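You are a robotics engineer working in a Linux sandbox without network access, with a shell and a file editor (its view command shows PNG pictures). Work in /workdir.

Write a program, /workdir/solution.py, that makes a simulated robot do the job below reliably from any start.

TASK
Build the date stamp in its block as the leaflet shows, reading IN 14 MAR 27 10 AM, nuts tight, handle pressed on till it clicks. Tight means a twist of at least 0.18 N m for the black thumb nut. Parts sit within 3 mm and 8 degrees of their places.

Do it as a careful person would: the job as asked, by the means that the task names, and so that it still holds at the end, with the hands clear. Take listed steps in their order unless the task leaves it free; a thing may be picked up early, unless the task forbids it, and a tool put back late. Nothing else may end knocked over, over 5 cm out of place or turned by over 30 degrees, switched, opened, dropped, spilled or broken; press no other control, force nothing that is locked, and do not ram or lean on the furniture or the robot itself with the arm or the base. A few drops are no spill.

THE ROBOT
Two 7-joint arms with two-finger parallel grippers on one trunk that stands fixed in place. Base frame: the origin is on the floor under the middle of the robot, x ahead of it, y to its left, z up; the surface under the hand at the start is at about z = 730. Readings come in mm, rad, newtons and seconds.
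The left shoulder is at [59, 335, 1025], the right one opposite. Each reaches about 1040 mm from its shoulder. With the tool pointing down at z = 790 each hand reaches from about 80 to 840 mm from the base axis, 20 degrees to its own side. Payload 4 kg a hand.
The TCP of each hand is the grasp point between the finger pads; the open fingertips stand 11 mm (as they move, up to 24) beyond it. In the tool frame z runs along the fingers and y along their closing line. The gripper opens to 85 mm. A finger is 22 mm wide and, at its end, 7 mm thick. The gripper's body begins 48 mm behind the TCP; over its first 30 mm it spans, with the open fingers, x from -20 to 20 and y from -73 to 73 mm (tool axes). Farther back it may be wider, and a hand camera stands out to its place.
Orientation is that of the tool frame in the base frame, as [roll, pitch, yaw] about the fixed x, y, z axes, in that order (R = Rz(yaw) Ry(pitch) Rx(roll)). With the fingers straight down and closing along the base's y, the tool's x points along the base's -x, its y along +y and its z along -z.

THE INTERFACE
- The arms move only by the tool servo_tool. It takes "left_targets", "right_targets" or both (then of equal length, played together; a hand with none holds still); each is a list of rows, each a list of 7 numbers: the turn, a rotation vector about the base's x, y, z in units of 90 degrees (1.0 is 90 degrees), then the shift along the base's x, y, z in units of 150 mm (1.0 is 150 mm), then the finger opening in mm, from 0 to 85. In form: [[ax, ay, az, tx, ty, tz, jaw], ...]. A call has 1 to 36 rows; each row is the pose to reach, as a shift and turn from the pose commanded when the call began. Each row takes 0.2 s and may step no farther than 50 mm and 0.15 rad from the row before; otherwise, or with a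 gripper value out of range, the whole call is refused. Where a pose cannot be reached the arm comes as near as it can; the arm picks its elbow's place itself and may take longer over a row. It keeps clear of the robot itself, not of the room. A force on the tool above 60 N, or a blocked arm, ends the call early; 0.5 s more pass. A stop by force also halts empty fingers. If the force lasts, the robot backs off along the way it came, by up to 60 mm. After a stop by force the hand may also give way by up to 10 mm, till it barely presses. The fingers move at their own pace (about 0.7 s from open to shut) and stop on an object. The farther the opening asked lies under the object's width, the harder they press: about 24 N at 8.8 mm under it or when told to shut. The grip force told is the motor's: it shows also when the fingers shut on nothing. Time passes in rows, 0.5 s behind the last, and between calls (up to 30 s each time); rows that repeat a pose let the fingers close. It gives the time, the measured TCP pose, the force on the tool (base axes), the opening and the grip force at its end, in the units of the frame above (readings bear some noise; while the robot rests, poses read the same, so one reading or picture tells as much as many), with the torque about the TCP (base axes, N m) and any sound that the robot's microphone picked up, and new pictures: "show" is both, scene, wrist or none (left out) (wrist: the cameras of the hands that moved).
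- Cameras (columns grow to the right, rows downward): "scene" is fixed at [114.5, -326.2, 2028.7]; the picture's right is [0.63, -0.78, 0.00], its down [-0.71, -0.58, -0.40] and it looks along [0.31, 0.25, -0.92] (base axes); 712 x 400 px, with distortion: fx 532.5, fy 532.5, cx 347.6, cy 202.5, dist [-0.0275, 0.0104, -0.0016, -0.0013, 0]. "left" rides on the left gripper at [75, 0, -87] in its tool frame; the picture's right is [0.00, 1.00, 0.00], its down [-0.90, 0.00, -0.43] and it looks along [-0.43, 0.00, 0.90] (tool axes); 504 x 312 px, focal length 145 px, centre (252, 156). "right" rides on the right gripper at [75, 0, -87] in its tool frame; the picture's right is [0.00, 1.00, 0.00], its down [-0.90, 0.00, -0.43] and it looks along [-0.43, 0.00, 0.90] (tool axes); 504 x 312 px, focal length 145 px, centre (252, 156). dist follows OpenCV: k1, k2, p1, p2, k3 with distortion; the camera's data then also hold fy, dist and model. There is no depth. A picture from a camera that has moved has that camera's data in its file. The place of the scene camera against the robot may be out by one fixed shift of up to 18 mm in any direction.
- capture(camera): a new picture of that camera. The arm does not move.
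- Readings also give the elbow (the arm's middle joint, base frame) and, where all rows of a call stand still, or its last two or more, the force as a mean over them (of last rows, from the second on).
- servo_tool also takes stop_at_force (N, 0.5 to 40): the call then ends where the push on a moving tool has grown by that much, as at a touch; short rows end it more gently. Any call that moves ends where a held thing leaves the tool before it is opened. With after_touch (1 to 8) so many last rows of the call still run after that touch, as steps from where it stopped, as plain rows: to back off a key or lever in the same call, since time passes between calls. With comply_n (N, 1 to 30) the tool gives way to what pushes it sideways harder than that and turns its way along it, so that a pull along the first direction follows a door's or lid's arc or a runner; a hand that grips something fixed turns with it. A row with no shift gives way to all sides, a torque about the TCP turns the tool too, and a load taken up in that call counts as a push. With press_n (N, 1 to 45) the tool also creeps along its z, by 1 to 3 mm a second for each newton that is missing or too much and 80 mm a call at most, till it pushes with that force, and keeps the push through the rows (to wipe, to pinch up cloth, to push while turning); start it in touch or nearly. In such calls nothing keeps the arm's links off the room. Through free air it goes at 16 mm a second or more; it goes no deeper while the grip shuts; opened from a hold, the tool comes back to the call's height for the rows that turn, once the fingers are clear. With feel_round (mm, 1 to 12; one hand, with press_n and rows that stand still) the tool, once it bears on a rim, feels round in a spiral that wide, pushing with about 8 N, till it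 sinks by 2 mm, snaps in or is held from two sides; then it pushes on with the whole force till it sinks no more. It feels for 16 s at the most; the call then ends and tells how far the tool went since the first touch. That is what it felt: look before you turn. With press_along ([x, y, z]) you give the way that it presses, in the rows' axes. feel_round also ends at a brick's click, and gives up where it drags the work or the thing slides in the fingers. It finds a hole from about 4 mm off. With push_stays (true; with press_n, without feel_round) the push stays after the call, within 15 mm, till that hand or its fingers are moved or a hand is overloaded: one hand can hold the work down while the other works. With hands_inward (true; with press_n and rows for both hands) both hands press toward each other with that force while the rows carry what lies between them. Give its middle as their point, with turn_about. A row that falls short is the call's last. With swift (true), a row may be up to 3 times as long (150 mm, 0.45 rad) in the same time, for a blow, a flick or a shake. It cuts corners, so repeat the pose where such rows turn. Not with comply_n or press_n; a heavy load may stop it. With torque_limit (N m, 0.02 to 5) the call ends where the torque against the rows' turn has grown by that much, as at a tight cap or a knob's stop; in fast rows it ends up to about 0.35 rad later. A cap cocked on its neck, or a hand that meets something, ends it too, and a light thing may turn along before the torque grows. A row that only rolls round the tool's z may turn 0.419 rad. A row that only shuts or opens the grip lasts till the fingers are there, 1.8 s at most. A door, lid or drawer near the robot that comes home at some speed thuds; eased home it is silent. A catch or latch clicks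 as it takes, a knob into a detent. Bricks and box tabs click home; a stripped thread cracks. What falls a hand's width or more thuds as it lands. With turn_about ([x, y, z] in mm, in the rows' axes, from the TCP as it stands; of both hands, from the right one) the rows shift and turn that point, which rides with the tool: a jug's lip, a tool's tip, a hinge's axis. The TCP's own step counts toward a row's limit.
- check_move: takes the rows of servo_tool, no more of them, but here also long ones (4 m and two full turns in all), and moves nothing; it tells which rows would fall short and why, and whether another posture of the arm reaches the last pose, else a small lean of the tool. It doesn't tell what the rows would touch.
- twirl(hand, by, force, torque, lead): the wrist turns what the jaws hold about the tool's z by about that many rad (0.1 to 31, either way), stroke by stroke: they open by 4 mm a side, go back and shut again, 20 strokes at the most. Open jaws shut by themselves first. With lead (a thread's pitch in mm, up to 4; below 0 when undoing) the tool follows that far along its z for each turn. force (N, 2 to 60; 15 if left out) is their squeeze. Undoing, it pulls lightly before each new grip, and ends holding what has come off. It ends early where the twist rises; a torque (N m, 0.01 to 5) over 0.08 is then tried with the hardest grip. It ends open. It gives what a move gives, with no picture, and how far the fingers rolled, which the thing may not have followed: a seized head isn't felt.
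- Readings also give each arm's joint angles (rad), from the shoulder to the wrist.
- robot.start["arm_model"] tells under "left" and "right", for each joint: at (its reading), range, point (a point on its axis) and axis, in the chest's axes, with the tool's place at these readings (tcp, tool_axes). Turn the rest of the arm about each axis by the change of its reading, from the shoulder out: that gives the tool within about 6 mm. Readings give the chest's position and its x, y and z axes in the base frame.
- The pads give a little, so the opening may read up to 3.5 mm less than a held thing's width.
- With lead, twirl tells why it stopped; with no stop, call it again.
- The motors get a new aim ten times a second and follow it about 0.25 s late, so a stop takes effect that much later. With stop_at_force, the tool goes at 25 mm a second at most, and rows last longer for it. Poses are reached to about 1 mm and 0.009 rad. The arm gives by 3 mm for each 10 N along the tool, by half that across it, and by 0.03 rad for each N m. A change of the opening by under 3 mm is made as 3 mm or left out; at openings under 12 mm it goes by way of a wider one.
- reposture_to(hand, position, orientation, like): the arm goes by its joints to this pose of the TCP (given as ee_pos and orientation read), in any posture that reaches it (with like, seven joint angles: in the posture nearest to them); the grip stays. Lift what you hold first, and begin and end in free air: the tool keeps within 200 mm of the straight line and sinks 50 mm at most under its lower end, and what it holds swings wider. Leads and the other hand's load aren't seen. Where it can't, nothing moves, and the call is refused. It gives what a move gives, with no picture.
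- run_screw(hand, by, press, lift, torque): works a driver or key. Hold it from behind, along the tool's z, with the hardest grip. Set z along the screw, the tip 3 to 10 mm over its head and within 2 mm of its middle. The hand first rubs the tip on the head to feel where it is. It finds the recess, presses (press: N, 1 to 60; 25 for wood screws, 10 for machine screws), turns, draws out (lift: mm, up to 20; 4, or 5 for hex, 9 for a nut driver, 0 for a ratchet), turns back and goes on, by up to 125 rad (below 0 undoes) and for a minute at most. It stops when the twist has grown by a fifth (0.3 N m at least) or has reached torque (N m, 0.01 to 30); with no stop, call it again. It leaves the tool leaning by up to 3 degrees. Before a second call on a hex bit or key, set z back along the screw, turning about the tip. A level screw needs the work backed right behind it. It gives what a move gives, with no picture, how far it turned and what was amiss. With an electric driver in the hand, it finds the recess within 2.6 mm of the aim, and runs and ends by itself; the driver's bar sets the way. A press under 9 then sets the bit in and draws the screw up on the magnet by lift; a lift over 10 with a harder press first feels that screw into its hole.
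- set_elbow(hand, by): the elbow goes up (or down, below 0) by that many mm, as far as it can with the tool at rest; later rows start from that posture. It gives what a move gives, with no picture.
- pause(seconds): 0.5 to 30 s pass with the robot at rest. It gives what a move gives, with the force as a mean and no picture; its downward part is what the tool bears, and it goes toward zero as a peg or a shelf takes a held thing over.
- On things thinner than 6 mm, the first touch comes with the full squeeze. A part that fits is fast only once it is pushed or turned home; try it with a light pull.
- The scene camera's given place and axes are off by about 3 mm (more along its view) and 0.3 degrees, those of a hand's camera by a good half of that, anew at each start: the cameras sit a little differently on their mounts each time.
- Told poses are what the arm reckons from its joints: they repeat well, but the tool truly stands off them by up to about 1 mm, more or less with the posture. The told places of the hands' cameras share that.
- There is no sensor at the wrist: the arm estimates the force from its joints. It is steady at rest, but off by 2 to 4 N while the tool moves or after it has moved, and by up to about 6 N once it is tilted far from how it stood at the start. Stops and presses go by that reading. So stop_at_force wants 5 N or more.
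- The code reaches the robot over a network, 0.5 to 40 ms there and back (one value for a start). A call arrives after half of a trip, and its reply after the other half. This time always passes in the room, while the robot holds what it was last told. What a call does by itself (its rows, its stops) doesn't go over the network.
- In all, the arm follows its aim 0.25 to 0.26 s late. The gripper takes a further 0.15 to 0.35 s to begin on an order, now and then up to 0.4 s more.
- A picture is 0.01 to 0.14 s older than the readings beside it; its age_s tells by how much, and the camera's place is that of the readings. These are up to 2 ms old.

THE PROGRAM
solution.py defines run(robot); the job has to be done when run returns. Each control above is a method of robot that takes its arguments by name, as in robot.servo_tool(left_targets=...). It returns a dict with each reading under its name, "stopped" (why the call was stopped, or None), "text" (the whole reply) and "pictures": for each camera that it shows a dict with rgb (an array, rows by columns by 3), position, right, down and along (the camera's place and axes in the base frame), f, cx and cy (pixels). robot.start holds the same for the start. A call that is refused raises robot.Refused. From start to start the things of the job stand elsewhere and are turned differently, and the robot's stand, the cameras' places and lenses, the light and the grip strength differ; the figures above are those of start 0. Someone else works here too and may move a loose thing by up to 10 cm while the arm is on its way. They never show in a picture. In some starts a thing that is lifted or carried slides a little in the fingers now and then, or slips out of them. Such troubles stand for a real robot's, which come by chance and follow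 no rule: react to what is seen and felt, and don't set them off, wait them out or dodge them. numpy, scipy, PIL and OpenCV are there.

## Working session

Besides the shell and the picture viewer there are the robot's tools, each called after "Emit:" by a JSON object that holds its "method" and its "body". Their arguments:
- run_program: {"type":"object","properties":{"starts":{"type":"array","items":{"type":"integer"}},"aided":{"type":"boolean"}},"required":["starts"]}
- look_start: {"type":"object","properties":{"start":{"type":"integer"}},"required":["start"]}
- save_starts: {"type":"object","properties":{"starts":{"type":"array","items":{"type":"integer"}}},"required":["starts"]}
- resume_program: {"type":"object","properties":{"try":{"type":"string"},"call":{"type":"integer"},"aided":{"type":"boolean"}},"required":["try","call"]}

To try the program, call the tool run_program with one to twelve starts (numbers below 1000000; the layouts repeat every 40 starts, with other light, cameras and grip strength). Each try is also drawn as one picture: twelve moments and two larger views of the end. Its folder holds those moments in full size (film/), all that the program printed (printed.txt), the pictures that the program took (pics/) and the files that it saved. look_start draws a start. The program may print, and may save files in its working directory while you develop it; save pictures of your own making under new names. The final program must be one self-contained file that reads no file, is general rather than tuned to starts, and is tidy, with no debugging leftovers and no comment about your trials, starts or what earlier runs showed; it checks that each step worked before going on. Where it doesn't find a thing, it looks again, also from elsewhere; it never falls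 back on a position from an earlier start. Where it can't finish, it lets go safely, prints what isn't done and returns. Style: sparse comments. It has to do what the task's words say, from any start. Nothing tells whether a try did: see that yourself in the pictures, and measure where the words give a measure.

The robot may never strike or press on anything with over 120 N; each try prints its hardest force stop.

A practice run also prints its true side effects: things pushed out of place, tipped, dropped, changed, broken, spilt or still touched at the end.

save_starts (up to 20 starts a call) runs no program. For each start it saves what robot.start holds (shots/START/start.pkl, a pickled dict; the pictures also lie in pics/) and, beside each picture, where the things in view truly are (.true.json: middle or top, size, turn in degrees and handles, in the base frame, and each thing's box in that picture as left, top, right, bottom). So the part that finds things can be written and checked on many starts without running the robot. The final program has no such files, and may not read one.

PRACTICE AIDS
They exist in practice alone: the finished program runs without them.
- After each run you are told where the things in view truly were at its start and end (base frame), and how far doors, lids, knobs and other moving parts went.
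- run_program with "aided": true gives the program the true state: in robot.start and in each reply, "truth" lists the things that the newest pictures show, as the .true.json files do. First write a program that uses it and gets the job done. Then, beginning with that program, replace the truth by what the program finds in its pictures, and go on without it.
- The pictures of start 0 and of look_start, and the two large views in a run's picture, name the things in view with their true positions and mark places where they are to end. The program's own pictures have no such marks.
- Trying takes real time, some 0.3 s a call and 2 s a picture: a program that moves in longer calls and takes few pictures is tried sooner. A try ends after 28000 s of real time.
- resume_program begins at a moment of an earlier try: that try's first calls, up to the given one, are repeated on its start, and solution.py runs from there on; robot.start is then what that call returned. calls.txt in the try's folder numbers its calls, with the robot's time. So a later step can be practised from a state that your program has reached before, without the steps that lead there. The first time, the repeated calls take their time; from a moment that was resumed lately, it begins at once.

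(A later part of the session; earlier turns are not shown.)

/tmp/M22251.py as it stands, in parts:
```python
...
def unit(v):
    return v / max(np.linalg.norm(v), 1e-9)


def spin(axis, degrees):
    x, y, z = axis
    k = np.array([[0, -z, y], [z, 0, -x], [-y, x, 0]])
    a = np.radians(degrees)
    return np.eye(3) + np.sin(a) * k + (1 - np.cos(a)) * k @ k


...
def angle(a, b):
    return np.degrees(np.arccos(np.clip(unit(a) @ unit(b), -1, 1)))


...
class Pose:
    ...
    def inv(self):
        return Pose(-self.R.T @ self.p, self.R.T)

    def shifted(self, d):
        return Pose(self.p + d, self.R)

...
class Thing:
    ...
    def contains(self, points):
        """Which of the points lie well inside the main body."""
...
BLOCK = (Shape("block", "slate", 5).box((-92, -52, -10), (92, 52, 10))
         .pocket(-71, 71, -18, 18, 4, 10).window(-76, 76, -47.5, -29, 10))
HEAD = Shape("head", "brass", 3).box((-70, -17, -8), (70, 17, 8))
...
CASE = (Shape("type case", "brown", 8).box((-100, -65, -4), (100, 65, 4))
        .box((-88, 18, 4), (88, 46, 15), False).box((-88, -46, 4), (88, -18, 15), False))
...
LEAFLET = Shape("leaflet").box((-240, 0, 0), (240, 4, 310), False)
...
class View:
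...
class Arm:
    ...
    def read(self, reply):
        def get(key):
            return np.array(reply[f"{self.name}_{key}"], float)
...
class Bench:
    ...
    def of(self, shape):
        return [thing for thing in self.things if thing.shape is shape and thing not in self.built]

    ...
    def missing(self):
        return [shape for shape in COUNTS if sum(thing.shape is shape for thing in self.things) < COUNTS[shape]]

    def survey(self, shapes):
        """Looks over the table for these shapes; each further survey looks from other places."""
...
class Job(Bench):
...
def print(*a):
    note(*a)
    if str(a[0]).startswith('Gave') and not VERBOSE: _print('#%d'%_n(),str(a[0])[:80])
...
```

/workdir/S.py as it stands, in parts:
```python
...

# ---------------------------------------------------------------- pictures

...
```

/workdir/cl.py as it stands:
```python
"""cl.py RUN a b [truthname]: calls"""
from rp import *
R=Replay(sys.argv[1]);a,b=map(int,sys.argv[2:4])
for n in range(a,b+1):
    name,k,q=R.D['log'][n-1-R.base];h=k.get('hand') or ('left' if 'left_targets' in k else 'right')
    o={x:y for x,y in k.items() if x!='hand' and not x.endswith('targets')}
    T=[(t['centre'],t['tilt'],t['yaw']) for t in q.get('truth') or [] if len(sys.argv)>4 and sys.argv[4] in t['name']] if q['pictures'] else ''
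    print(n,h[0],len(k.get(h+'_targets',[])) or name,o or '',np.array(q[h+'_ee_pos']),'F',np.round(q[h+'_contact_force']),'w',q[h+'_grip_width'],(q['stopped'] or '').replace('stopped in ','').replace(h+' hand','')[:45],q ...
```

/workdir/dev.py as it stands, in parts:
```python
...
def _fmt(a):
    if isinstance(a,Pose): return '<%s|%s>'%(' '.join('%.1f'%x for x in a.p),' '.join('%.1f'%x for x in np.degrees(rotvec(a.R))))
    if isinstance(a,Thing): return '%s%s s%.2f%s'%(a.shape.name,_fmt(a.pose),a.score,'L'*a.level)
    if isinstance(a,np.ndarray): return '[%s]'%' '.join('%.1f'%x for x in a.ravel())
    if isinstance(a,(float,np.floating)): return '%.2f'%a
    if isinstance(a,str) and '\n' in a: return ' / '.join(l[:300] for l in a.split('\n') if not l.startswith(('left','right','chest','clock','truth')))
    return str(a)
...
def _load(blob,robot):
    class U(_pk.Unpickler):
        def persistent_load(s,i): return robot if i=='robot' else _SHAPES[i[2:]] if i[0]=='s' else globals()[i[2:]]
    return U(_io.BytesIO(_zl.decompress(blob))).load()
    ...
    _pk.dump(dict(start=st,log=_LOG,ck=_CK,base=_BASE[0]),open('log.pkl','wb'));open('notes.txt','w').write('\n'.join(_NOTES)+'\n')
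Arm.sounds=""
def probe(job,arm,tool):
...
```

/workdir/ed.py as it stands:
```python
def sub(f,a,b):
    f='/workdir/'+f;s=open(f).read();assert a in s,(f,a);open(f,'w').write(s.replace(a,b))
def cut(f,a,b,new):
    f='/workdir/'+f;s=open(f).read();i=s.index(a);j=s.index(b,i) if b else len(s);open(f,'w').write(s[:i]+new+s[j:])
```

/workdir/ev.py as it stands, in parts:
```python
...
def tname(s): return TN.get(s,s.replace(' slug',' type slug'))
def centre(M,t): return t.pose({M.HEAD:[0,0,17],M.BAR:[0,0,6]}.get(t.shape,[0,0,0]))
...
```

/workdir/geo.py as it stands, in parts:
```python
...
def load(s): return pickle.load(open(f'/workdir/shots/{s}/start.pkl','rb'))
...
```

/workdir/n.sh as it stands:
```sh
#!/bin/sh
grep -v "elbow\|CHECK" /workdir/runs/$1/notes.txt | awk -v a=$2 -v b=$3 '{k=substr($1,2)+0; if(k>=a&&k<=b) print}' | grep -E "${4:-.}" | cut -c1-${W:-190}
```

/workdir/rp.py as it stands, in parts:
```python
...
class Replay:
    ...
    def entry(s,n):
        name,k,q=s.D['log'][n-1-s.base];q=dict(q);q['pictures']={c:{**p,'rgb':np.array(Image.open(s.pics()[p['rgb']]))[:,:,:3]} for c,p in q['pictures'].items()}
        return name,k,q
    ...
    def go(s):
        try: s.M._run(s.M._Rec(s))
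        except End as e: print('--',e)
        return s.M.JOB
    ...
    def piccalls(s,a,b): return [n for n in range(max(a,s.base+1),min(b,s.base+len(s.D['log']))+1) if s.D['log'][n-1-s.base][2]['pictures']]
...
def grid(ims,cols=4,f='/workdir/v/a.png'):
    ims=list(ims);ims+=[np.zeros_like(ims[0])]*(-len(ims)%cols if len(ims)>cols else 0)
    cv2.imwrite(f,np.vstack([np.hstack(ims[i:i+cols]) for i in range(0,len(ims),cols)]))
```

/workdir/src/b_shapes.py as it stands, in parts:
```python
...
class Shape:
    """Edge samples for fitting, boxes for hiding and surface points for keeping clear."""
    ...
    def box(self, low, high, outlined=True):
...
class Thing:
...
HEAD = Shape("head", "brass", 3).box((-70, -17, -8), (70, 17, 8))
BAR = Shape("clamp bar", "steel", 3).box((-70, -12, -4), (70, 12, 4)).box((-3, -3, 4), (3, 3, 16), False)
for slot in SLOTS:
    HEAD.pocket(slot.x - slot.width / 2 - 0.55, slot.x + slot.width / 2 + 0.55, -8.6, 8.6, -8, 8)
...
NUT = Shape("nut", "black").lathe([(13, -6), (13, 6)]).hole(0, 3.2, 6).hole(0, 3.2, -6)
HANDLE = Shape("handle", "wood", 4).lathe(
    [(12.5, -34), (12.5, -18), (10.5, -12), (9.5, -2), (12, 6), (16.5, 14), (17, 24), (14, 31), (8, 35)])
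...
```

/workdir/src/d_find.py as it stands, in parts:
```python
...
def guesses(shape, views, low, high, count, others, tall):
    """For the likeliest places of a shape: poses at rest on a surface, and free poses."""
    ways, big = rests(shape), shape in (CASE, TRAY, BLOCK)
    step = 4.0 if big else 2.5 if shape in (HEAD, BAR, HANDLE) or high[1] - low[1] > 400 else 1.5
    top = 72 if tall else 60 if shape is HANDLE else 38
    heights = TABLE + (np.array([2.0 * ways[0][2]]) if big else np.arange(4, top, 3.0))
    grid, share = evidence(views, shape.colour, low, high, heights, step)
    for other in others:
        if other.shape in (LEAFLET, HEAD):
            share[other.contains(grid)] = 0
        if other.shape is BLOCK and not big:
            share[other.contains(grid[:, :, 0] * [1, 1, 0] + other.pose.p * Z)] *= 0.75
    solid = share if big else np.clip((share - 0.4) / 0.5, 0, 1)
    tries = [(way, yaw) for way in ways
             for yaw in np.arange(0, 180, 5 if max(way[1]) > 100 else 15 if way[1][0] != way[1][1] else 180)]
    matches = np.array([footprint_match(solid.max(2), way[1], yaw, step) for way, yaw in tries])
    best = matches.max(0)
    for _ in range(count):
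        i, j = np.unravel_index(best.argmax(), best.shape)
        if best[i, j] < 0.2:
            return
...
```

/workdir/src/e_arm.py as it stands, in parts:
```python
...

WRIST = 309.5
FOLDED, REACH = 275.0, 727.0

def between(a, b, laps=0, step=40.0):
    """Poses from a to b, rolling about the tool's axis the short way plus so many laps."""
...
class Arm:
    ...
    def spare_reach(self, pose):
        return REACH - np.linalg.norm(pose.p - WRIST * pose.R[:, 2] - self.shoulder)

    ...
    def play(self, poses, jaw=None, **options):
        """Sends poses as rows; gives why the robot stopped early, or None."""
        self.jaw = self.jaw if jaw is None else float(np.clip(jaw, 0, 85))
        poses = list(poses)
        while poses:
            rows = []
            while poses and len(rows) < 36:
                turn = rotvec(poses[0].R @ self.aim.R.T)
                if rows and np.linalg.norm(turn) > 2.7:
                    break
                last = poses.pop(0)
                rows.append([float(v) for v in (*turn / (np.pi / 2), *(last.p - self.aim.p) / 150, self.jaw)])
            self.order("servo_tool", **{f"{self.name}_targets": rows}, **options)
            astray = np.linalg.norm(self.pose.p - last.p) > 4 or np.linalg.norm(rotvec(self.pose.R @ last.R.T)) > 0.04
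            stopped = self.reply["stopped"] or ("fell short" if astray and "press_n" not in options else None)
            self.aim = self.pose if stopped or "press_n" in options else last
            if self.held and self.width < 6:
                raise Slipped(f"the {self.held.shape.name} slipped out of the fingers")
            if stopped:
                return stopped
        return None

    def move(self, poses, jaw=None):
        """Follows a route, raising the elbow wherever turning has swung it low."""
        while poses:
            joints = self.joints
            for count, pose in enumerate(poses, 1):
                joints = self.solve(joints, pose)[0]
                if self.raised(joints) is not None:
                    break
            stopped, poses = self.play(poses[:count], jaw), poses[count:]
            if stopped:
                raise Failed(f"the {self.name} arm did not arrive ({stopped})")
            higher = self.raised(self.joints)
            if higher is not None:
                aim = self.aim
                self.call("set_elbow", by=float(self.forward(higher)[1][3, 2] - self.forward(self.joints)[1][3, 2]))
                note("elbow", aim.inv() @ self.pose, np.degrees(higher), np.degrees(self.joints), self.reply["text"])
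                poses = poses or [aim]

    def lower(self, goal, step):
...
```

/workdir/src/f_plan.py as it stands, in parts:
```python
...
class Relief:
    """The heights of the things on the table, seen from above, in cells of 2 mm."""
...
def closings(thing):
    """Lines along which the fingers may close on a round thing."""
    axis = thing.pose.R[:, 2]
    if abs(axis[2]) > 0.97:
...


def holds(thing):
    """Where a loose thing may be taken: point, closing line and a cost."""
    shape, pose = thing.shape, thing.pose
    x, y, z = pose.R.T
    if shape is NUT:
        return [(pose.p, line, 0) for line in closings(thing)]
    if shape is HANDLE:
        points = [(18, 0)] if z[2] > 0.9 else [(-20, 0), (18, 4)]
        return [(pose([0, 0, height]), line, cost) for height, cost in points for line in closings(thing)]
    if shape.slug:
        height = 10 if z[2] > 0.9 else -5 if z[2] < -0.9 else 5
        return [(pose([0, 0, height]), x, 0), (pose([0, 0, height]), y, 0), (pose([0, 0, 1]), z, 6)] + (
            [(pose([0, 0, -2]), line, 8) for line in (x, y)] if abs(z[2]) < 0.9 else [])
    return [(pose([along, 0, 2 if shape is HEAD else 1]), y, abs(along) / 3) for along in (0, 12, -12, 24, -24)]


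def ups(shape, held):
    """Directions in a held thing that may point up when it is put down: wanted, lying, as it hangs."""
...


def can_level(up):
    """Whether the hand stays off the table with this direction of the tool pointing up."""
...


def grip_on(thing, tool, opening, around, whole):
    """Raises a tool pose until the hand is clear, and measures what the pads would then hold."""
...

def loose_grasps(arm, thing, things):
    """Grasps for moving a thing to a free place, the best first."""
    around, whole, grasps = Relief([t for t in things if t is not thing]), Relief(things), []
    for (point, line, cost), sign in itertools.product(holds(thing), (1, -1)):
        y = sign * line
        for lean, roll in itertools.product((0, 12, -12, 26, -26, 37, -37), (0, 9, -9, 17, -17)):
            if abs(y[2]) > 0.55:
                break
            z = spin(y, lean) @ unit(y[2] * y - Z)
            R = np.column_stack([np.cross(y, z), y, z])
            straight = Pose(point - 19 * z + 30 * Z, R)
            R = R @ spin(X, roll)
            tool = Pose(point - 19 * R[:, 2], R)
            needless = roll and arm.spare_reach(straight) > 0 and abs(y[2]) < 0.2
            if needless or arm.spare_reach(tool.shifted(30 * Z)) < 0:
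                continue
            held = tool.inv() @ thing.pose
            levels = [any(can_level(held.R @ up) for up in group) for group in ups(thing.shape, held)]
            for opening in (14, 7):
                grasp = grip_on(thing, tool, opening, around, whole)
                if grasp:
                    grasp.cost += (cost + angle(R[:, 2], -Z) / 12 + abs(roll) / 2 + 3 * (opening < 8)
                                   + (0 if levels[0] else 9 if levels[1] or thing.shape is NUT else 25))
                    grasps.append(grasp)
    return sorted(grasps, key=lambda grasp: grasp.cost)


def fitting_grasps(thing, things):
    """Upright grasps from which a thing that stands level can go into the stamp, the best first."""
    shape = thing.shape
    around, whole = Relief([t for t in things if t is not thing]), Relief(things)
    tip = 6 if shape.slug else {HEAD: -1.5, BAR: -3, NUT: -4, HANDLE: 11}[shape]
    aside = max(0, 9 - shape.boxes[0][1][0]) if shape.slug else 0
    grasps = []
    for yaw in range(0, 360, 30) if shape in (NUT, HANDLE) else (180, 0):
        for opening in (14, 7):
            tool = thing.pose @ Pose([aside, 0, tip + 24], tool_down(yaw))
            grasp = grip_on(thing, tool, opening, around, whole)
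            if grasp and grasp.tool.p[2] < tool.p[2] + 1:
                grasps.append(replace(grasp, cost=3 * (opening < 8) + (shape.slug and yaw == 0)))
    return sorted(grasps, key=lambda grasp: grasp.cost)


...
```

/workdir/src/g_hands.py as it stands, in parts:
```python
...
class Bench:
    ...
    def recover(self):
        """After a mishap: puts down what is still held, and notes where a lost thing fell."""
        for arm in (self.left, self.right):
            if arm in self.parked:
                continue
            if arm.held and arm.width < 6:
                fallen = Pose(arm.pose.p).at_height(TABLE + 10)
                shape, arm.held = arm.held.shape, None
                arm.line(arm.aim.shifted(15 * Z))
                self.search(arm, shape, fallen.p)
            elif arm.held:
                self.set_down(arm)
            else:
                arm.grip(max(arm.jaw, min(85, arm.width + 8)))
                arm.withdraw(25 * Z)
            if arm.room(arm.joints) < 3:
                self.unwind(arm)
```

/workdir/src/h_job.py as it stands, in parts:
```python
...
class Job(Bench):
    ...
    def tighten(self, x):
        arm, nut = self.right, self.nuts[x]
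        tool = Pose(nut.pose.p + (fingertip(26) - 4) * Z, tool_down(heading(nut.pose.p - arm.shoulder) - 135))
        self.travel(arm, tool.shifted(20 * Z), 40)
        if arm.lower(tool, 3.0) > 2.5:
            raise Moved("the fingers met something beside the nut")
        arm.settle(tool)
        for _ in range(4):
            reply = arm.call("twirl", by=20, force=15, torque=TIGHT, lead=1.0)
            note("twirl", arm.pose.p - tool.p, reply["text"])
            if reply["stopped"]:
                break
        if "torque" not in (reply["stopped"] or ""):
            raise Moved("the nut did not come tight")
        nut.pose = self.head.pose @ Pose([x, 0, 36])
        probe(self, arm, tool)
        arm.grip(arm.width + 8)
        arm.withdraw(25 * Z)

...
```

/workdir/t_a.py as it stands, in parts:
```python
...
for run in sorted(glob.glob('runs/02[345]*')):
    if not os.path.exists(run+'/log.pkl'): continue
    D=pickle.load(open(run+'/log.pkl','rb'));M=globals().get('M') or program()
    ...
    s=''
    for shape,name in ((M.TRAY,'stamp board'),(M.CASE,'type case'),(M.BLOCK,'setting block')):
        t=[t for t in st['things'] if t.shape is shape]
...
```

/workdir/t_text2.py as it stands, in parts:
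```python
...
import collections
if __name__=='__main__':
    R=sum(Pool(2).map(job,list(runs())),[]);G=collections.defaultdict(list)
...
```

```bash
cd /workdir; export OMP_NUM_THREADS=1; cat ev.py t_ev.py | cut -c1-220; python - <<'E'
from ed import *
sub('src/d_find.py',"""        if other.shape in (LEAFLET, HEAD):
            share[other.contains(grid)] = 0
        if other.shape is BLOCK and not big:
            share[other.contains(grid[:, :, 0] * [1, 1, 0] + other.pose.p * Z)] *= 0.75
""","""        beneath = other.contains(grid[:, :, 0] * [1, 1, 0] + other.pose.p * Z)
        if other.shape in (LEAFLET, HEAD):
            share[other.contains(grid)] = 0
        elif other.shape is BLOCK and not big:
            share[beneath] *= 0.75
        elif other.shape is CASE and big:
            share[beneath] = 0
""")
E
```

```text
"""cases(runs): every logged close look -> (run, n, shape name, prior centre, views, truth)"""
from rp import *
import re
TN={'block':'setting block','head':'stamp head','clamp bar':'clamp bar','nut':'black thumb nut','handle':'stamp handle'}
def tname(s): return TN.get(s,s.replace(' slug',' type slug'))
def centre(M,t): return t.pose({M.HEAD:[0,0,17],M.BAR:[0,0,6]}.get(t.shape,[0,0,0]))
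def cases(runs,only='',limit=99):
    for run in runs:
        R=Replay(run);M=R.M;k=0
        for l in open(R.dir+'/notes.txt'):
            m=re.match(r'#(\d+) examined \w+ ([a-z ]+)<(\S+) (\S+) (\S+)\|.*->(.*)',l)
            if not m or not re.search(only,m[2]) or not m[6].strip(): continue
            k+=1
            if k>limit: break
            n=int(m[1]);p=np.array(m.group(3,4,5),float);V=[R.view(i) for i in R.piccalls(n-25,n)[-4:]]
            T=[t for v in V[::-1] for t in (v.truth or []) if t['name']==tname(m[2]) and np.linalg.norm(t['centre']-p)<35]
            J=M._load(R.D['ck'][max(c for c in R.D['ck'] if c<=n)],None)
            yield R,n,M._SHAPES[m[2]],p,V,(T[0] if T else None),J
from ev import *
bad=N=0
for R,n,sh,p,V,T,J in cases(sys.argv[2:],sys.argv[1],14):
    M=R.M;r=135 if sh in(M.HEAD,M.BAR,M.BLOCK) else 70 if sh is M.HANDLE else 45
    F=M.find(sh,V,p[:2]-r,p[:2]+r,1,[x for x in J['things'] if x.shape in(M.CASE,M.BLOCK) and x.shape is not sh],p[2]>758)
    if not T: continue
    N+=1
    if not F: print(R.dir[-10:],n,sh.name,'none');continue
    t=min(F,key=lambda t:np.linalg.norm(t.pose.p-p));tilt=M.angle(t.pose.R[:,2],M.Z);d=centre(M,t)-T['centre']
    dt=tilt-T['tilt'] if sh is not M.NUT else tilt-min(T['tilt'],180-T['tilt'])
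    if np.linalg.norm(d)>2 or abs(dt)>4: print(R.dir[-10:],n,M._fmt(t),'tilt %d/%d'%(tilt,T['tilt']),d)
print(N,'cases')
```

```bash
cd /workdir; export OMP_NUM_THREADS=1; cat > t_survey.py <<'E'
"""first survey of runs against the truth"""
from ev import *
def first(run):
    R=Replay(run);M=R.M;M.VERBOSE=False;M.RESUME=None
    class Rb: start=R.start;Refused=Exception
    J=M.Job(Rb);ns=R.piccalls(1,80)[:16];views=[];T={}
    for arm in (J.left,J.right):
        own=[]
        for n in ns:
            q=R.entry(n)[2]
            if arm.name not in q['pictures']: continue
            arm.read(q);v=M.View(q['pictures'][arm.name],arm.pose,M.LENS,arm.width,arm.table_tint);own.append(v)
            if arm.table_tint is None: arm.table_tint=v.table_tint
            for t in q.get('truth') or []: T[t['name'],tuple(t['centre'])]=t
        arm.own=own
    J.photograph=lambda arm,poses:arm.own
    J.survey(J.missing());return R,M,J,J.left.own+J.right.own,list(T.values())
if __name__=='__main__':
  for run in sys.argv[1:]:
    run=os.path.basename(run)
    if not os.path.exists('runs/'+run+'/log.pkl'): continue
    try: R,M,J,V,T=first(run)
    except Exception as e: print(run,'ERR',repr(e)[:80]);continue
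    s=[];nm=lambda t:{'board':'stamp board','type case':'type case'}.get(t.shape.name) or tname(t.shape.name)
    for t in J.things:
        if t.shape is M.LEAFLET: continue
        d=min([np.linalg.norm((centre(M,t)-x['centre'])[:2 if t.shape in(M.CASE,M.TRAY) else 3]) for x in T if x['name']==nm(t)]+[999])
        if d>8: s.append('JUNK %s %s s%.2f d%d'%(t.shape.name,t.pose.p.round(),t.score,d))
        if t.shape is M.TRAY and t.pose.R[1,0]>0: s.append('board flipped')
    for x in T:
        if any(w in x['name'] for w in('slug','stamp','nut','clamp','block','case')) and not any(nm(t)==x['name'] and np.linalg.norm(centre(M,t)-x['centre'])<15 for t in J.things): s.append('miss %s %s'%(x['name'],x['centre']))
    print(run,'; '.join(s),'' if J.of(M.LEAFLET) else 'NO LEAFLET',flush=True)
E
(python t_survey.py runs/023_start{14,15,16,26,3,4,5,6,8,9} runs/025_start5 > /tmp/o1 &  python t_survey.py runs/024* > /tmp/o2; wait); cat /tmp/o1 /tmp/o2 | cut -c1-260
```

```text
023_start14 miss stamp leaflet [914.0, 17.0, 863.0] 
023_start15 miss stamp handle [597.0, -348.0, 745.0]; miss stamp leaflet [962.0, -11.0, 863.0] 
023_start16 JUNK yellow slug [ 544. -422.  744.] s0.40 d561; miss yellow type slug [801.0, 78.0, 738.0]; miss stamp leaflet [967.0, 64.0, 863.0] 
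023_start26 miss stamp leaflet [974.0, -76.0, 863.0] 
023_start3 miss stamp leaflet [929.0, -175.0, 863.0] 
023_start4 miss stamp leaflet [862.0, 13.0, 863.0] 
023_start5 miss stamp leaflet [907.0, -71.0, 863.0] 
023_start6 miss stamp leaflet [910.0, -82.0, 863.0] 
023_start8 miss stamp leaflet [859.0, 51.0, 863.0] 
023_start9 miss clamp bar [769.0, -334.0, 756.0]; miss stamp leaflet [966.0, -14.0, 863.0] 
025_start5 miss stamp leaflet [907.0, -71.0, 863.0] 
024_start1 miss stamp leaflet [925.0, -145.0, 863.0] 
024_start10 miss stamp leaflet [849.0, -92.0, 863.0] 
024_start11 miss stamp leaflet [847.0, -54.0, 863.0] 
024_start12 miss stamp leaflet [896.0, 109.0, 863.0] 
024_start13 miss black thumb nut [560.0, -329.0, 741.0]; miss stamp leaflet [881.0, -107.0, 863.0] 
024_start14 miss stamp leaflet [914.0, 17.0, 863.0] 
024_start15 board flipped; miss stamp handle [597.0, -348.0, 745.0]; miss stamp leaflet [962.0, -11.0, 863.0] 
024_start16 miss stamp leaflet [967.0, 64.0, 863.0] 
024_start2 miss stamp leaflet [867.0, -19.0, 863.0] 
024_start37 miss stamp leaflet [944.0, 126.0, 863.0] 
024_start7 miss stamp leaflet [879.0, 57.0, 863.0] 
```

```bash
cd /workdir; export OMP_NUM_THREADS=1; W=220 ./n.sh 024_start13 862 900; python cl.py 024_start13 872 884 handle; W=220 ./n.sh 024_start10 650 700;  python cl.py 024_start10 661 672 handle; grep -h "slipped" runs/02[34]*/notes.txt | sed 's/#[0-9]* //' | sort | uniq -c; grep -h gripped runs/02[34]*/notes.txt | sed 's/#[0-9]* gripped [a-z]* //;s/<.*//' | sort | uniq -c
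```

```text
#862 Done: tightening the right nut.
#870 examined right handle<648.7 -236.8 753.9|-25.2 81.7 -8.4> s0.78 -> handle<647.8 -238.0 753.6|-49.2 72.7 -36.5> s0.74
#877 gripped right handle<19.2 -0.0 14.5|119.6 64.6 69.1> s0.74 4.39 24.97 24.60 <0.0 -0.1 1.6|0.3 -0.2 0.4> 
#879 Trying again: the handle slipped out of the fingers.
872 r 1 {'show': 'wrist'} [ 636.8 -240.   794.2] F [-3. -1.  2.] w 85.0   [([649.0, -238.0, 754.0], 85, -141.0)]
873 r 1  [ 636.9 -240.   794.4] F [-3. -1.  2.] w 38.2   
874 r 1  [ 636.9 -240.   794.4] F [-3. -1.  2.] w 38.2   
875 r 7 {'stop_at_force': 6} [ 636.2 -240.5  774.3] F [-2. -2.  2.] w 38.2   
876 r 1  [ 637.  -240.2  775. ] F [-2. -2.  4.] w 24.6   
877 r 1 {'show': 'wrist'} [ 637.  -240.1  775. ] F [-2. -1.  4.] w 24.6   [([649.0, -240.0, 754.0], 85, -113.0)]
878 r 1  [ 636.6 -240.3  799.4] F [ 0. -2.  0.] w 24.6   
879 r 14  [ 494.3 -200.6  781.5] F [ 2. -1. -0.] w 0.0 row 12 (): the held thing left the tool; the   
880 r 1  [ 494.  -200.8  796.8] F [-1. -0.  0.] w 0.0  thud, thud 
881 r 6  [ 494.6 -200.   890.3] F [0. 0. 1.] w 85.0   
882 r 4  [ 485.6 -177.4  851.9] F [-3. -0.  0.] w 85.0   
883 r 1 {'show': 'wrist'} [ 485.4 -177.1  852. ] F [-3. -0.  0.] w 85.0   [([99.0, -483.0, 15.0], 84, -43.0)]
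884 r 12  [ 518.1 -191.7  852. ] F [-0.  0.  0.] w 85.0   
#651 Done: tightening the right nut.
#659 examined right handle<516.4 -393.4 746.0|-113.8 5.7 125.0> s0.79 -> handle<515.9 -392.8 746.1|-114.1 5.2 124.2> s0.66
#666 gripped right handle<20.6 -0.0 15.4|140.7 38.1 78.2> s0.66 8.43 24.91 21.60 <1.6 0.9 3.1|-0.2 0.1 0.2> 
#668 Trying again: the handle slipped out of the fingers.
#685 examined right handle<490.5 -376.2 746.1|-94.0 6.0 79.8> s0.75 -> handle<490.7 -376.0 746.0|-96.1 29.0 98.7> s0.66
#692 gripped right handle<18.0 0.0 10.9|152.1 13.7 85.4> s0.66 3.63 24.99 24.00 <-0.3 -0.2 -0.1|0.0 -0.2 0.2> 
661 r 1 {'show': 'wrist'} [ 528.6 -387.9  783.9] F [-1.  0.  0.] w 85.1   [([515.0, -393.0, 745.0], 84, -98.0)]
662 r 1  [ 528.5 -387.9  784.1] F [-1.  0.  0.] w 31.7   
663 r 1  [ 528.5 -387.9  784.1] F [-1.  0.  0.] w 31.7   
664 r 7 {'stop_at_force': 6} [ 528.5 -387.6  766.5] F [-0.  1.  2.] w 31.7 row 7 (): the force on the tool changed by as  
665 r 1  [ 528.5 -387.5  768.1] F [-1.  1.  4.] w 21.6   
666 r 1 {'show': 'wrist'} [ 528.5 -387.5  768.1] F [-1.  1.  5.] w 21.6   [([516.0, -396.0, 745.0], 85, -99.0)]
667 r 1  [ 528.1 -387.7  791.6] F [0. 1. 2.] w 20.3   
668 r 11  [ 495.2 -352.3  789.2] F [-0. -0.  2.] w 0.0 row 4 (): the held thing left the tool; the c  
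669 r 1  [ 495.8 -352.3  804.5] F [-1.  0.  1.] w 0.0   
670 r 8  [ 486.8 -328.7  851.9] F [ 0. -1.  2.] w 85.1   
671 r 1 {'show': 'wrist'} [ 486.9 -328.7  851.9] F [ 0. -1.  2.] w 85.1   [([490.0, -375.0, 745.0], 84, -120.0)]
672 r 12  [ 518.9 -344.   852. ] F [-1. -1.  1.] w 85.1   
      1 Trying again: the blue slug slipped out of the fingers.
      1 Trying again: the green slug slipped out of the fingers.
      3 Trying again: the handle slipped out of the fingers.
      1 Trying again: the orange slug slipped out of the fingers.
      1 Trying again: the yellow slug slipped out of the fingers.
     41 blue slug
     23 clamp bar
     40 green slug
     30 handle
     55 head
     66 nut
     47 orange slug
     42 red slug
     50 white slug
     49 yellow slug
```

```bash
cd /workdir; export OMP_NUM_THREADS=1; cat > t_a.py <<'E'
import glob,re,numpy as np
from scipy.spatial.transform import Rotation as Ro
for run in sorted(glob.glob('runs/0[12]*/notes.txt')):
    L=[l for l in open(run) if 'elbow' not in l and 'CHECK' not in l]
    for i,l in enumerate(L):
        m=re.match(r'#(\d+) gripped (\w+) handle<(.*?)\|(.*?)> s\S+ (\S+) (\S+) (\S+) <(.*?)\|',l)
        if not m: continue
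        p=np.array(m[3].split(),float);a=Ro.from_rotvec(np.array(m[4].split(),float),degrees=True).as_matrix()[:,2]
        if a[2]<-.99: continue
        s=-p[0]/a[0];print(run[5:-10],m[1],'at %.0f depth %.1f lean %.0f'%(s,23.8-(p+s*a)[2],np.degrees(np.arcsin(-a[2]))),'ax%+d'%np.sign(a[0]),m[5],m[6],m[7],m[8],'->',L[i+1].strip()[:150].split('->')[-1] if i+1<len(L) else '')
E
python t_a.py
```

```text
022_start0 811 at -20 depth 5.0 lean 26 ax+1 1.00 24.94 24.10 -0.1 0.2 0.1 -> #817 Trying again: the right arm cannot look there.
023_start26 922 at -20 depth 5.0 lean 31 ax+1 2.44 24.95 24.10 -0.2 -0.1 -0.5 ->  handle<470.1 -240.7 764.0|-0.0 0.0 25.9> s0.56L
023_start3 842 at -21 depth 4.1 lean 26 ax+1 1.42 24.97 24.10 0.4 0.1 -0.3 ->  handle<429.4 -199.4 764.0|-0.0 -0.0 -19.5> s0.58L
023_start4 1135 at -23 depth -2.1 lean 32 ax+1 6.11 24.84 23.90 0.3 0.1 0.4 ->  handle<390.2 -198.5 764.0|-0.0 0.0 -8.5> s0.56L
023_start6 768 at -22 depth 2.0 lean 30 ax+1 8.68 25.51 24.80 0.2 -0.3 0.7 ->  handle<431.7 -318.7 764.0|-0.0 -0.0 22.9> s0.59L
023_start8 802 at -20 depth 5.1 lean 31 ax+1 2.30 24.93 24.00 -0.5 -0.0 -0.1 -> #804 Trying again: the handle slipped out of the fingers.
023_start9 1056 at -23 depth -0.6 lean 32 ax+1 6.67 24.90 24.40 0.1 0.1 -0.6 ->  handle<390.4 -238.2 764.0|0.0 -0.0 6.0> s0.60L
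024_start10 666 at -24 depth -4.4 lean 32 ax+1 8.43 24.91 21.60 1.6 0.9 3.1 -> #668 Trying again: the handle slipped out of the fingers.
024_start10 692 at -21 depth 1.9 lean 31 ax+1 3.63 24.99 24.00 -0.3 -0.2 -0.1 ->  handle<389.7 -239.4 764.0|0.0 0.0 -30.0> s0.54L
024_start11 650 at -24 depth -4.7 lean 32 ax+1 6.88 24.92 21.10 0.6 2.1 2.6 ->  handle<388.8 -117.6 764.3|0.0 -0.0 -8.0> s0.62L
024_start12 761 at -21 depth 3.5 lean 31 ax+1 2.68 24.92 23.90 0.6 0.1 0.0 ->  handle<390.0 -200.1 764.0|-0.0 -0.0 15.1> s0.60L
024_start13 877 at -22 depth -1.8 lean 30 ax+1 4.39 24.97 24.60 0.0 -0.1 1.6 -> #879 Trying again: the handle slipped out of the fingers.
024_start14 814 at -21 depth 3.7 lean 26 ax+1 1.19 25.00 24.00 0.6 -0.4 0.7 ->  handle<389.4 -199.3 764.0|0.0 0.0 30.9> s0.62L
024_start15 864 at -22 depth -0.1 lean 32 ax+1 4.34 25.00 24.00 -0.0 0.2 0.1 ->  handle<429.1 -199.7 763.9|0.0 -0.0 95.6> s0.65L
024_start16 801 at -20 depth 4.6 lean 32 ax+1 2.17 24.99 24.00 -0.3 0.2 0.6 ->  handle<469.0 -239.2 764.6|0.0 0.0 2.0> s0.62L
024_start2 746 at -20 depth 4.4 lean 31 ax+1 2.17 24.94 23.90 -0.4 0.7 0.8 ->  handle<390.6 -119.4 763.7|-0.0 0.0 173.8> s0.58L
024_start7 829 at -20 depth 3.7 lean 27 ax+1 1.25 24.97 24.00 -0.2 -0.4 0.9 ->  handle<429.9 -198.8 764.5|0.0 0.0 -2.0> s0.61L
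```

```bash
cd /workdir; export OMP_NUM_THREADS=1; python - <<'E'
from ed import *
sub('src/b_shapes.py','''BAR = Shape("clamp bar", "steel", 3).box((-70, -12, -4), (70, 12, 4)).box((-3, -3, 4), (3, 3, 16), False)
''','''PLATE, PEG = Shape("plate").box((-70, -12, -4), (70, 12, 4)), Shape("peg").box((-3, -3, 4), (3, 3, 16))
BAR = Shape("clamp bar", "steel", 3).box(*PLATE.boxes[0]).box(*PEG.boxes[0], False)
''')
sub('src/f_plan.py','''        points = [(18, 0)] if z[2] > 0.9 else [(-20, 0), (18, 4)]
        return [(pose([0, 0, height]), line, cost) for height, cost in points for line in closings(thing)]
''','''        points = [(19, 0)] if z[2] > 0.9 else [(19, 0), (-25, 12)]
        return [(pose([0, 0, height]), line, cost) for height, cost in points for line in closings(thing)]
    if shape is PEG:
        return [(pose([0, aside, 12]), x, 12) for aside in (0, 4, -4, 7, -7)]
''')
cut('src/f_plan.py','def loose_grasps','def fitting_grasps','''def loose_grasps(arm, thing, things):
    """Grasps for moving a thing to a free place, the best first."""
    others, whole, grasps = [t for t in things if t is not thing], Relief(things), []
    parts = [(thing, Relief(others))]
    if thing.shape is BAR:
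        parts.append((Thing(PEG, thing.pose), Relief(others + [Thing(PLATE, thing.pose)])))
    ahead = 10 if thing.shape is HANDLE else 19
    ways = [(part, around, point, sign * line, cost) for part, around in parts
            for point, line, cost in holds(part) for sign in (1, -1) if abs(line[2]) < 0.55]
    for part, around, point, y, cost in ways:
        for lean, roll in itertools.product((0, 12, -12, 26, -26, 37, -37), (0, 9, -9, 17, -17)):
            z = spin(y, lean) @ unit(y[2] * y - Z)
            R = np.column_stack([np.cross(y, z), y, z]) @ spin(X, roll)
            tool, straight = Pose(point - ahead * R[:, 2], R), Pose(point - ahead * z, R @ spin(X, -roll))
            needless = roll and arm.spare_reach(straight.shifted(30 * Z)) > 0 and abs(y[2]) < 0.2
            if needless or arm.spare_reach(tool.shifted(30 * Z)) < 0:
                continue
            held = tool.inv() @ thing.pose
            levels = [any(can_level(held.R @ up) for up in group) for group in ups(thing.shape, held)]
            for opening in (14, 7):
                grasp = grip_on(part, tool, opening, around, whole)
                if grasp:
                    grasp.cost += (cost + angle(R[:, 2], -Z) / 12 + abs(roll) / 2 + 3 * (opening < 8)
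                                   + (0 if levels[0] else 9 if levels[1] or thing.shape is NUT else 25))
                    grasps.append(grasp)
    return sorted(grasps, key=lambda grasp: grasp.cost)


''')
sub('src/e_arm.py','if self.held and self.width < 6:','if self.held and self.width < SHUT:')
sub('src/e_arm.py','WRIST = 309.5\n','WRIST, SHUT = 309.5, 2.0\n')
sub('src/g_hands.py','if arm.held and arm.width < 6:','if arm.held and arm.width < SHUT:')
sub('src/h_job.py','        probe(self, arm, tool)\n','')
cut('dev.py','Arm.sounds=""','','')
E
cat > t_a.py <<'E'
from rp import *
R=Replay('024_start1',523,stop=535);R.M.VERBOSE=False;J=R.go();M=R.M
globals().update({k:v for k,v in M.__dict__.items() if k[0]!='_' and k not in('print',)})
b=J.of(BAR)[0]
g=loose_grasps(J.right,b,J.things);print(len(g))
for x in g[:6]: print(M._fmt(b.pose.inv()@x.tool),'%.1f'%x.cost,x.width,'%.0f'%J.right.spare_reach(x.tool),angle(x.tool.R[:,2],-Z))
for run in sorted(glob.glob('runs/024*/log.pkl')):
    D=pickle.load(open(run,'rb'));st=M._load(D['ck'][max(D['ck'])],None)
    for h in [t for t in st['things'] if t.shape is HANDLE][:1]:
        g=loose_grasps(st['right'],h,st['things']);s=''
        for x in g[:2]:
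            H=x.tool.inv()@h.pose;a=H.R[:,2];k=-H.p[0]/a[0];s+=' | at %.0f depth %.1f lean %.0f cost %.1f op %d'%(k,23.8-(H.p+k*a)[2],np.degrees(np.arcsin(-a[2])),x.cost,x.opening)
        print(run[5:-8],h.pose.p.round(),len(g),s)
E
python t_a.py;  W=220 ./n.sh 024_start12 540 575; python cl.py 024_start12 555 563;  W=220 ./n.sh 024_start7 605 620; python cl.py 024_start7 610 616
```

```text
-- end of log
56
<0.0 6.5 33.0|112.5 112.5 -26.6> 14.3 6.000000000000007 16 0.1129078014024395
<0.0 3.7 33.4|112.5 112.5 -26.6> 14.5 6.000000000000007 13 0.1129078014024395
<0.0 16.1 30.2|112.5 112.5 -26.6> 15.1 6.000000000000007 26 0.1129078014024395
<0.0 16.1 30.2|112.5 -112.5 26.6> 15.1 6.000000000000007 26 0.1129078014024395
<0.0 13.7 31.4|112.5 112.5 -26.6> 15.8 6.000000000000007 23 0.1129078014024395
<0.0 7.7 32.4|105.0 105.0 -36.8> 16.1 6.000000000000007 82 12.000523372964372
024_start1 [ 622. -372.  754.] 132  | at 19 depth 8.9 lean 5 cost 11.9 op 47 | at 19 depth 8.9 lean 5 cost 11.9 op 47
024_start10 [ 516. -393.  746.] 180  | at 19 depth 13.7 lean 32 cost 2.6 op 47 | at 18 depth 13.0 lean 43 cost 3.7 op 47
024_start11 [ 810. -369.  746.] 66  | at 19 depth 12.2 lean 5 cost 15.5 op 47 | at 19 depth 12.2 lean 5 cost 15.5 op 47
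024_start12 [ 586. -306.  753.] 218  | at 18 depth 12.6 lean 31 cost 3.1 op 47 | at 17 depth 11.7 lean 42 cost 4.2 op 47
024_start13 [ 649. -237.  754.] 66  | at 19 depth 8.8 lean 5 cost 11.9 op 47 | at 19 depth 8.8 lean 5 cost 11.9 op 47
024_start14 [ 565. -334.  750.] 144  | at 19 depth 13.5 lean 26 cost 1.5 op 47 | at 18 depth 11.6 lean 40 cost 3.4 op 47
024_start16 [ 530. -400.  746.] 216  | at 19 depth 14.1 lean 32 cost 2.4 op 47 | at 18 depth 13.5 lean 43 cost 3.5 op 47
024_start2 [ 486. -470.  746.] 218  | at 19 depth 13.6 lean 31 cost 2.6 op 47 | at 18 depth 12.9 lean 42 cost 3.7 op 47
024_start37 [ 645. -329.  751.] 334  | at 19 depth 14.6 lean 26 cost 1.0 op 47 | at 19 depth 14.6 lean 40 cost 2.2 op 47
024_start7 [ 575. -305.  751.] 154  | at 19 depth 14.6 lean 27 cost 1.0 op 47 | at 18 depth 13.1 lean 41 cost 2.8 op 47
#543 lowered [0.2 0.6 1.7] [0.7 -1.1 0.9]
#554 confirm orange slug <-0.0 -0.0 0.6|-1.8 -1.3 -1.4> 0.69 True 0.25 0.17
#554 head <0.2 -0.1 0.0|0.0 0.0 -0.1> 0.72
#554 Done: the slug AM.
#560 Trying again: the right arm refused (row 1 steps farther than a row can; nothing moved).
555 r 11  [ 672.2 -323.4  798.7] F [-0.  1. -1.] w 85.1   
556 r 1 {'show': 'wrist'} [ 672.1 -323.1  798.7] F [-0.  1. -1.] w 85.1   []
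557 r 5  [ 672.7 -322.9  798.9] F [ 3. -2. -0.] w 85.1   
558 r 1 {'show': 'wrist'} [ 672.7 -323.1  798.6] F [ 3. -1. -0.] w 85.1   []
559 r 2  [ 672.2 -322.6  798.1] F [ 1. -2.  1.] w 85.1   
560 r set_elbow {'by': 78.09037447222568} [ 672.5 -322.9  799. ] F [ 1. -1. -1.] w 85.1   
561 r 1  [ 672.1 -323.   798.5] F [ 1. -1. -1.] w 85.1   
562 r 1  [ 671.4 -323.3  823.4] F [ 0. -3. -1.] w 85.1   
563 r 15  [ 673.2 -323.2  797. ] F [ 2. -1. -1.] w 85.1   
#608 confirm orange slug <0.2 -0.8 0.9|0.0 -1.3 -0.2> 0.74 True 0.31 0.19
#608 head <0.1 -0.4 0.0|0.0 0.0 -0.6> 0.70
#608 Done: the slug AM.
#614 Trying again: the right arm refused (row 1 steps farther than a row can; nothing moved).
610 r 1 {'show': 'wrist'} [ 732.6 -230.8  804.6] F [-0. -0. -1.] w 85.3   []
611 r 6  [ 732.2 -230.8  804.1] F [-2. -1.  0.] w 85.3   
612 r 1 {'show': 'wrist'} [ 732.4 -231.8  804.2] F [-2. -1.  1.] w 85.3   []
613 r 3  [ 731.7 -230.6  805.2] F [-1. -1. -1.] w 85.3   
614 r set_elbow {'by': 34.05458151737412} [ 731.9 -230.8  805.3] F [-1. -1. -2.] w 85.3   
615 r 1  [ 731.7 -230.7  805.1] F [-1. -1. -2.] w 85.3   
616 r 1  [ 731.9 -230.6  830. ] F [-1. -0. -0.] w 85.3   
```

```bash
cd /workdir; export OMP_NUM_THREADS=1; python - <<'E'
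from ed import *
sub('src/e_arm.py',"                poses = poses or [aim]\n","                poses = between(self.aim, poses[0] if poses else aim) + poses[1:]\n")
E
W=260 ./n.sh 024_start2 620 712;  W=260 ./n.sh 024_start7 660 870 | grep -v probe
```

```text
#633 examined right nut<430.0 -80.0 743.9|-33.2 51.5 110.6> s1.00L -> nut<430.2 -87.6 736.1|0.0 -0.0 -6.5> s0.64L
#641 gripped right nut<-0.2 -0.0 19.8|0.2 -179.8 -0.0> s0.64L 0 25.93 25.60 <-0.3 0.2 0.0|-0.0 0.2 0.1> 
#644 hover nut <-0.1 0.0 19.8|0.2 -179.3 -0.0> <-0.2 -0.0 19.8|0.2 -179.8 -0.0> 0.32 <-0.0 0.4 -0.0|-0.0 -0.0 -0.2> 0.49
#650 lowered [-0.5 -0.4 -0.2] [0.0 -1.2 1.1]
#651 twirl [658.6 -139.0 812.3] fingers rolled: 12.497 / strokes: 5
#652 twirl [659.1 -138.7 811.5] fingers rolled: 12.497 / strokes: 5
#668 confirm nut <-0.1 -0.1 -0.3|0.9 -0.3 -16.2> 0.47 True 0 0
#668 head <0.1 0.4 -0.0|0.0 0.0 -0.3> 0.55
#668 Done: the right nut.
#675 twirl [-0.5 -0.8 -0.8] fingers rolled: 13.491 / strokes: 7 / stopped: the twist at the wrist rose to the torque asked for
#677 Done: tightening the left nut.
#683 twirl [-0.0 -0.1 -1.1] fingers rolled: 12.479 / strokes: 6 / stopped: it turns too hard, or the strokes slip, at about 0.21 N m
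#683 Trying again: the nut did not come tight.
#705 examined right block<661.6 -77.7 740.0|-0.0 0.0 -92.1> s0.52L -> block<661.6 -77.4 740.0|-0.0 0.0 -92.2> s0.50L
#705 head <1.0 -0.1 0.0|0.0 0.0 -0.7> 0.74
#710 twirl [0.2 -0.3 -0.9] fingers rolled: 1.03 / strokes: 2 / stopped: the twist at the wrist rose to the torque asked for
#712 probe [('setting', -92.0), ('black t', -48.0)]
#665 examined right nut<655.6 -306.0 744.0|0.0 -0.0 9.4> s0.67L -> nut<655.1 -305.7 744.9|-0.0 0.0 41.3> s0.65L
#672 gripped right nut<0.4 0.0 19.6|0.5 -179.8 -0.0> s0.65L 0 25.93 25.10 <0.3 -0.1 -0.1|-0.1 0.2 0.3> 
#677 hover nut <0.7 -0.0 19.8|0.5 -178.7 0.0> <0.4 0.0 19.6|0.5 -179.8 -0.0> 0.33 <0.7 -0.4 0.0|-0.0 0.0 -1.4> 0.34
#683 lowered [0.2 -0.2 0.7] [-2.7 -1.3 5.5]
#684 twirl [566.8 -36.8 811.8] fingers rolled: 12.497 / strokes: 5
#685 twirl [565.4 -36.4 809.8] fingers rolled: 12.497 / strokes: 6
#701 confirm nut <-0.6 1.2 0.4|1.6 0.7 9.1> 0.45 True 0 0
#701 head <-0.9 0.6 0.0|-0.0 0.0 -0.4> 0.39
#701 Done: the left nut.
#711 examined right nut<582.6 -238.1 744.1|0.0 -0.0 18.8> s0.64L -> nut<581.9 -238.1 744.7|-0.0 -0.0 49.5> s0.60L
#718 gripped right nut<-0.2 -0.0 19.6|-0.1 180.0 -0.0> s0.60L 0 25.93 25.70 <-0.2 0.1 -0.2|-0.1 0.0 0.1> 
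#723 hover nut <0.1 -0.0 19.8|0.1 -179.1 0.0> <-0.2 -0.0 19.6|-0.1 180.0 -0.0> 0.30 <0.4 0.2 -0.0|-0.0 -0.0 0.4> 0.74
#725 lowered [-0.0 0.4 1.1] [-1.2 1.1 3.2]
#726 twirl [685.7 -12.8 812.0] fingers rolled: 12.497 / strokes: 5
#727 twirl [685.8 -12.5 810.4] fingers rolled: 12.497 / strokes: 6
#743 confirm nut <-0.6 0.9 0.5|0.4 -0.9 -3.0> 0.50 True 0 0
#743 head <-0.2 0.2 0.0|-0.0 -0.0 0.3> 0.55
#743 Done: the right nut.
#746 Trying again: the right arm did not arrive (fell short).
#755 twirl [1.0 1.0 -0.9] fingers rolled: 13.195 / strokes: 6 / stopped: the twist at the wrist rose to the torque asked for
#757 Done: tightening the left nut.
#763 twirl [0.4 0.3 -0.9] fingers rolled: 13.195 / strokes: 7 / stopped: it turns too hard, or the strokes slip, at about 0.24 N m
#763 Trying again: the nut did not come tight.
#785 examined right block<626.2 -24.5 740.0|-0.0 -0.0 11.4> s0.49L -> block<625.5 -24.5 740.0|-0.0 -0.0 11.5> s0.48L
#785 head <1.3 -0.4 0.0|-0.0 0.0 1.1> 0.60
#793 twirl [0.3 0.1 -0.4] fingers rolled: 0.017 / strokes: 2 / stopped: the twist at the wrist rose to the torque asked for
#813 Done: tightening the right nut.
#821 examined right handle<574.7 -304.6 750.6|36.5 66.7 -27.4> s0.76 -> handle<573.9 -304.4 751.0|43.0 62.3 -17.5> s0.72
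#829 gripped right handle<17.8 -0.0 11.2|-140.0 30.2 -86.3> s0.72 1.25 24.97 24.00 <-0.2 -0.4 0.9|0.1 0.0 -0.1> 
#848 examined right handle<430.0 -200.0 764.0|0.0 0.0 150.0> s1.00L -> handle<429.9 -198.8 764.5|0.0 0.0 -2.0> s0.61L
#855 gripped right handle<-0.0 0.0 34.2|46.8 -173.8 -0.0> s0.61L 0 33.87 33.50 <-0.0 -0.2 0.0|-0.1 0.0 0.1> 
#858 hover handle <0.3 0.1 34.2|-46.7 173.8 -0.1> <-0.0 0.0 34.2|46.8 -173.8 -0.0> 0.50 <0.0 0.0 0.0|0.0 0.0 0.0> 0.00
#858 Trying again: the stamp is not where it was seen.
```

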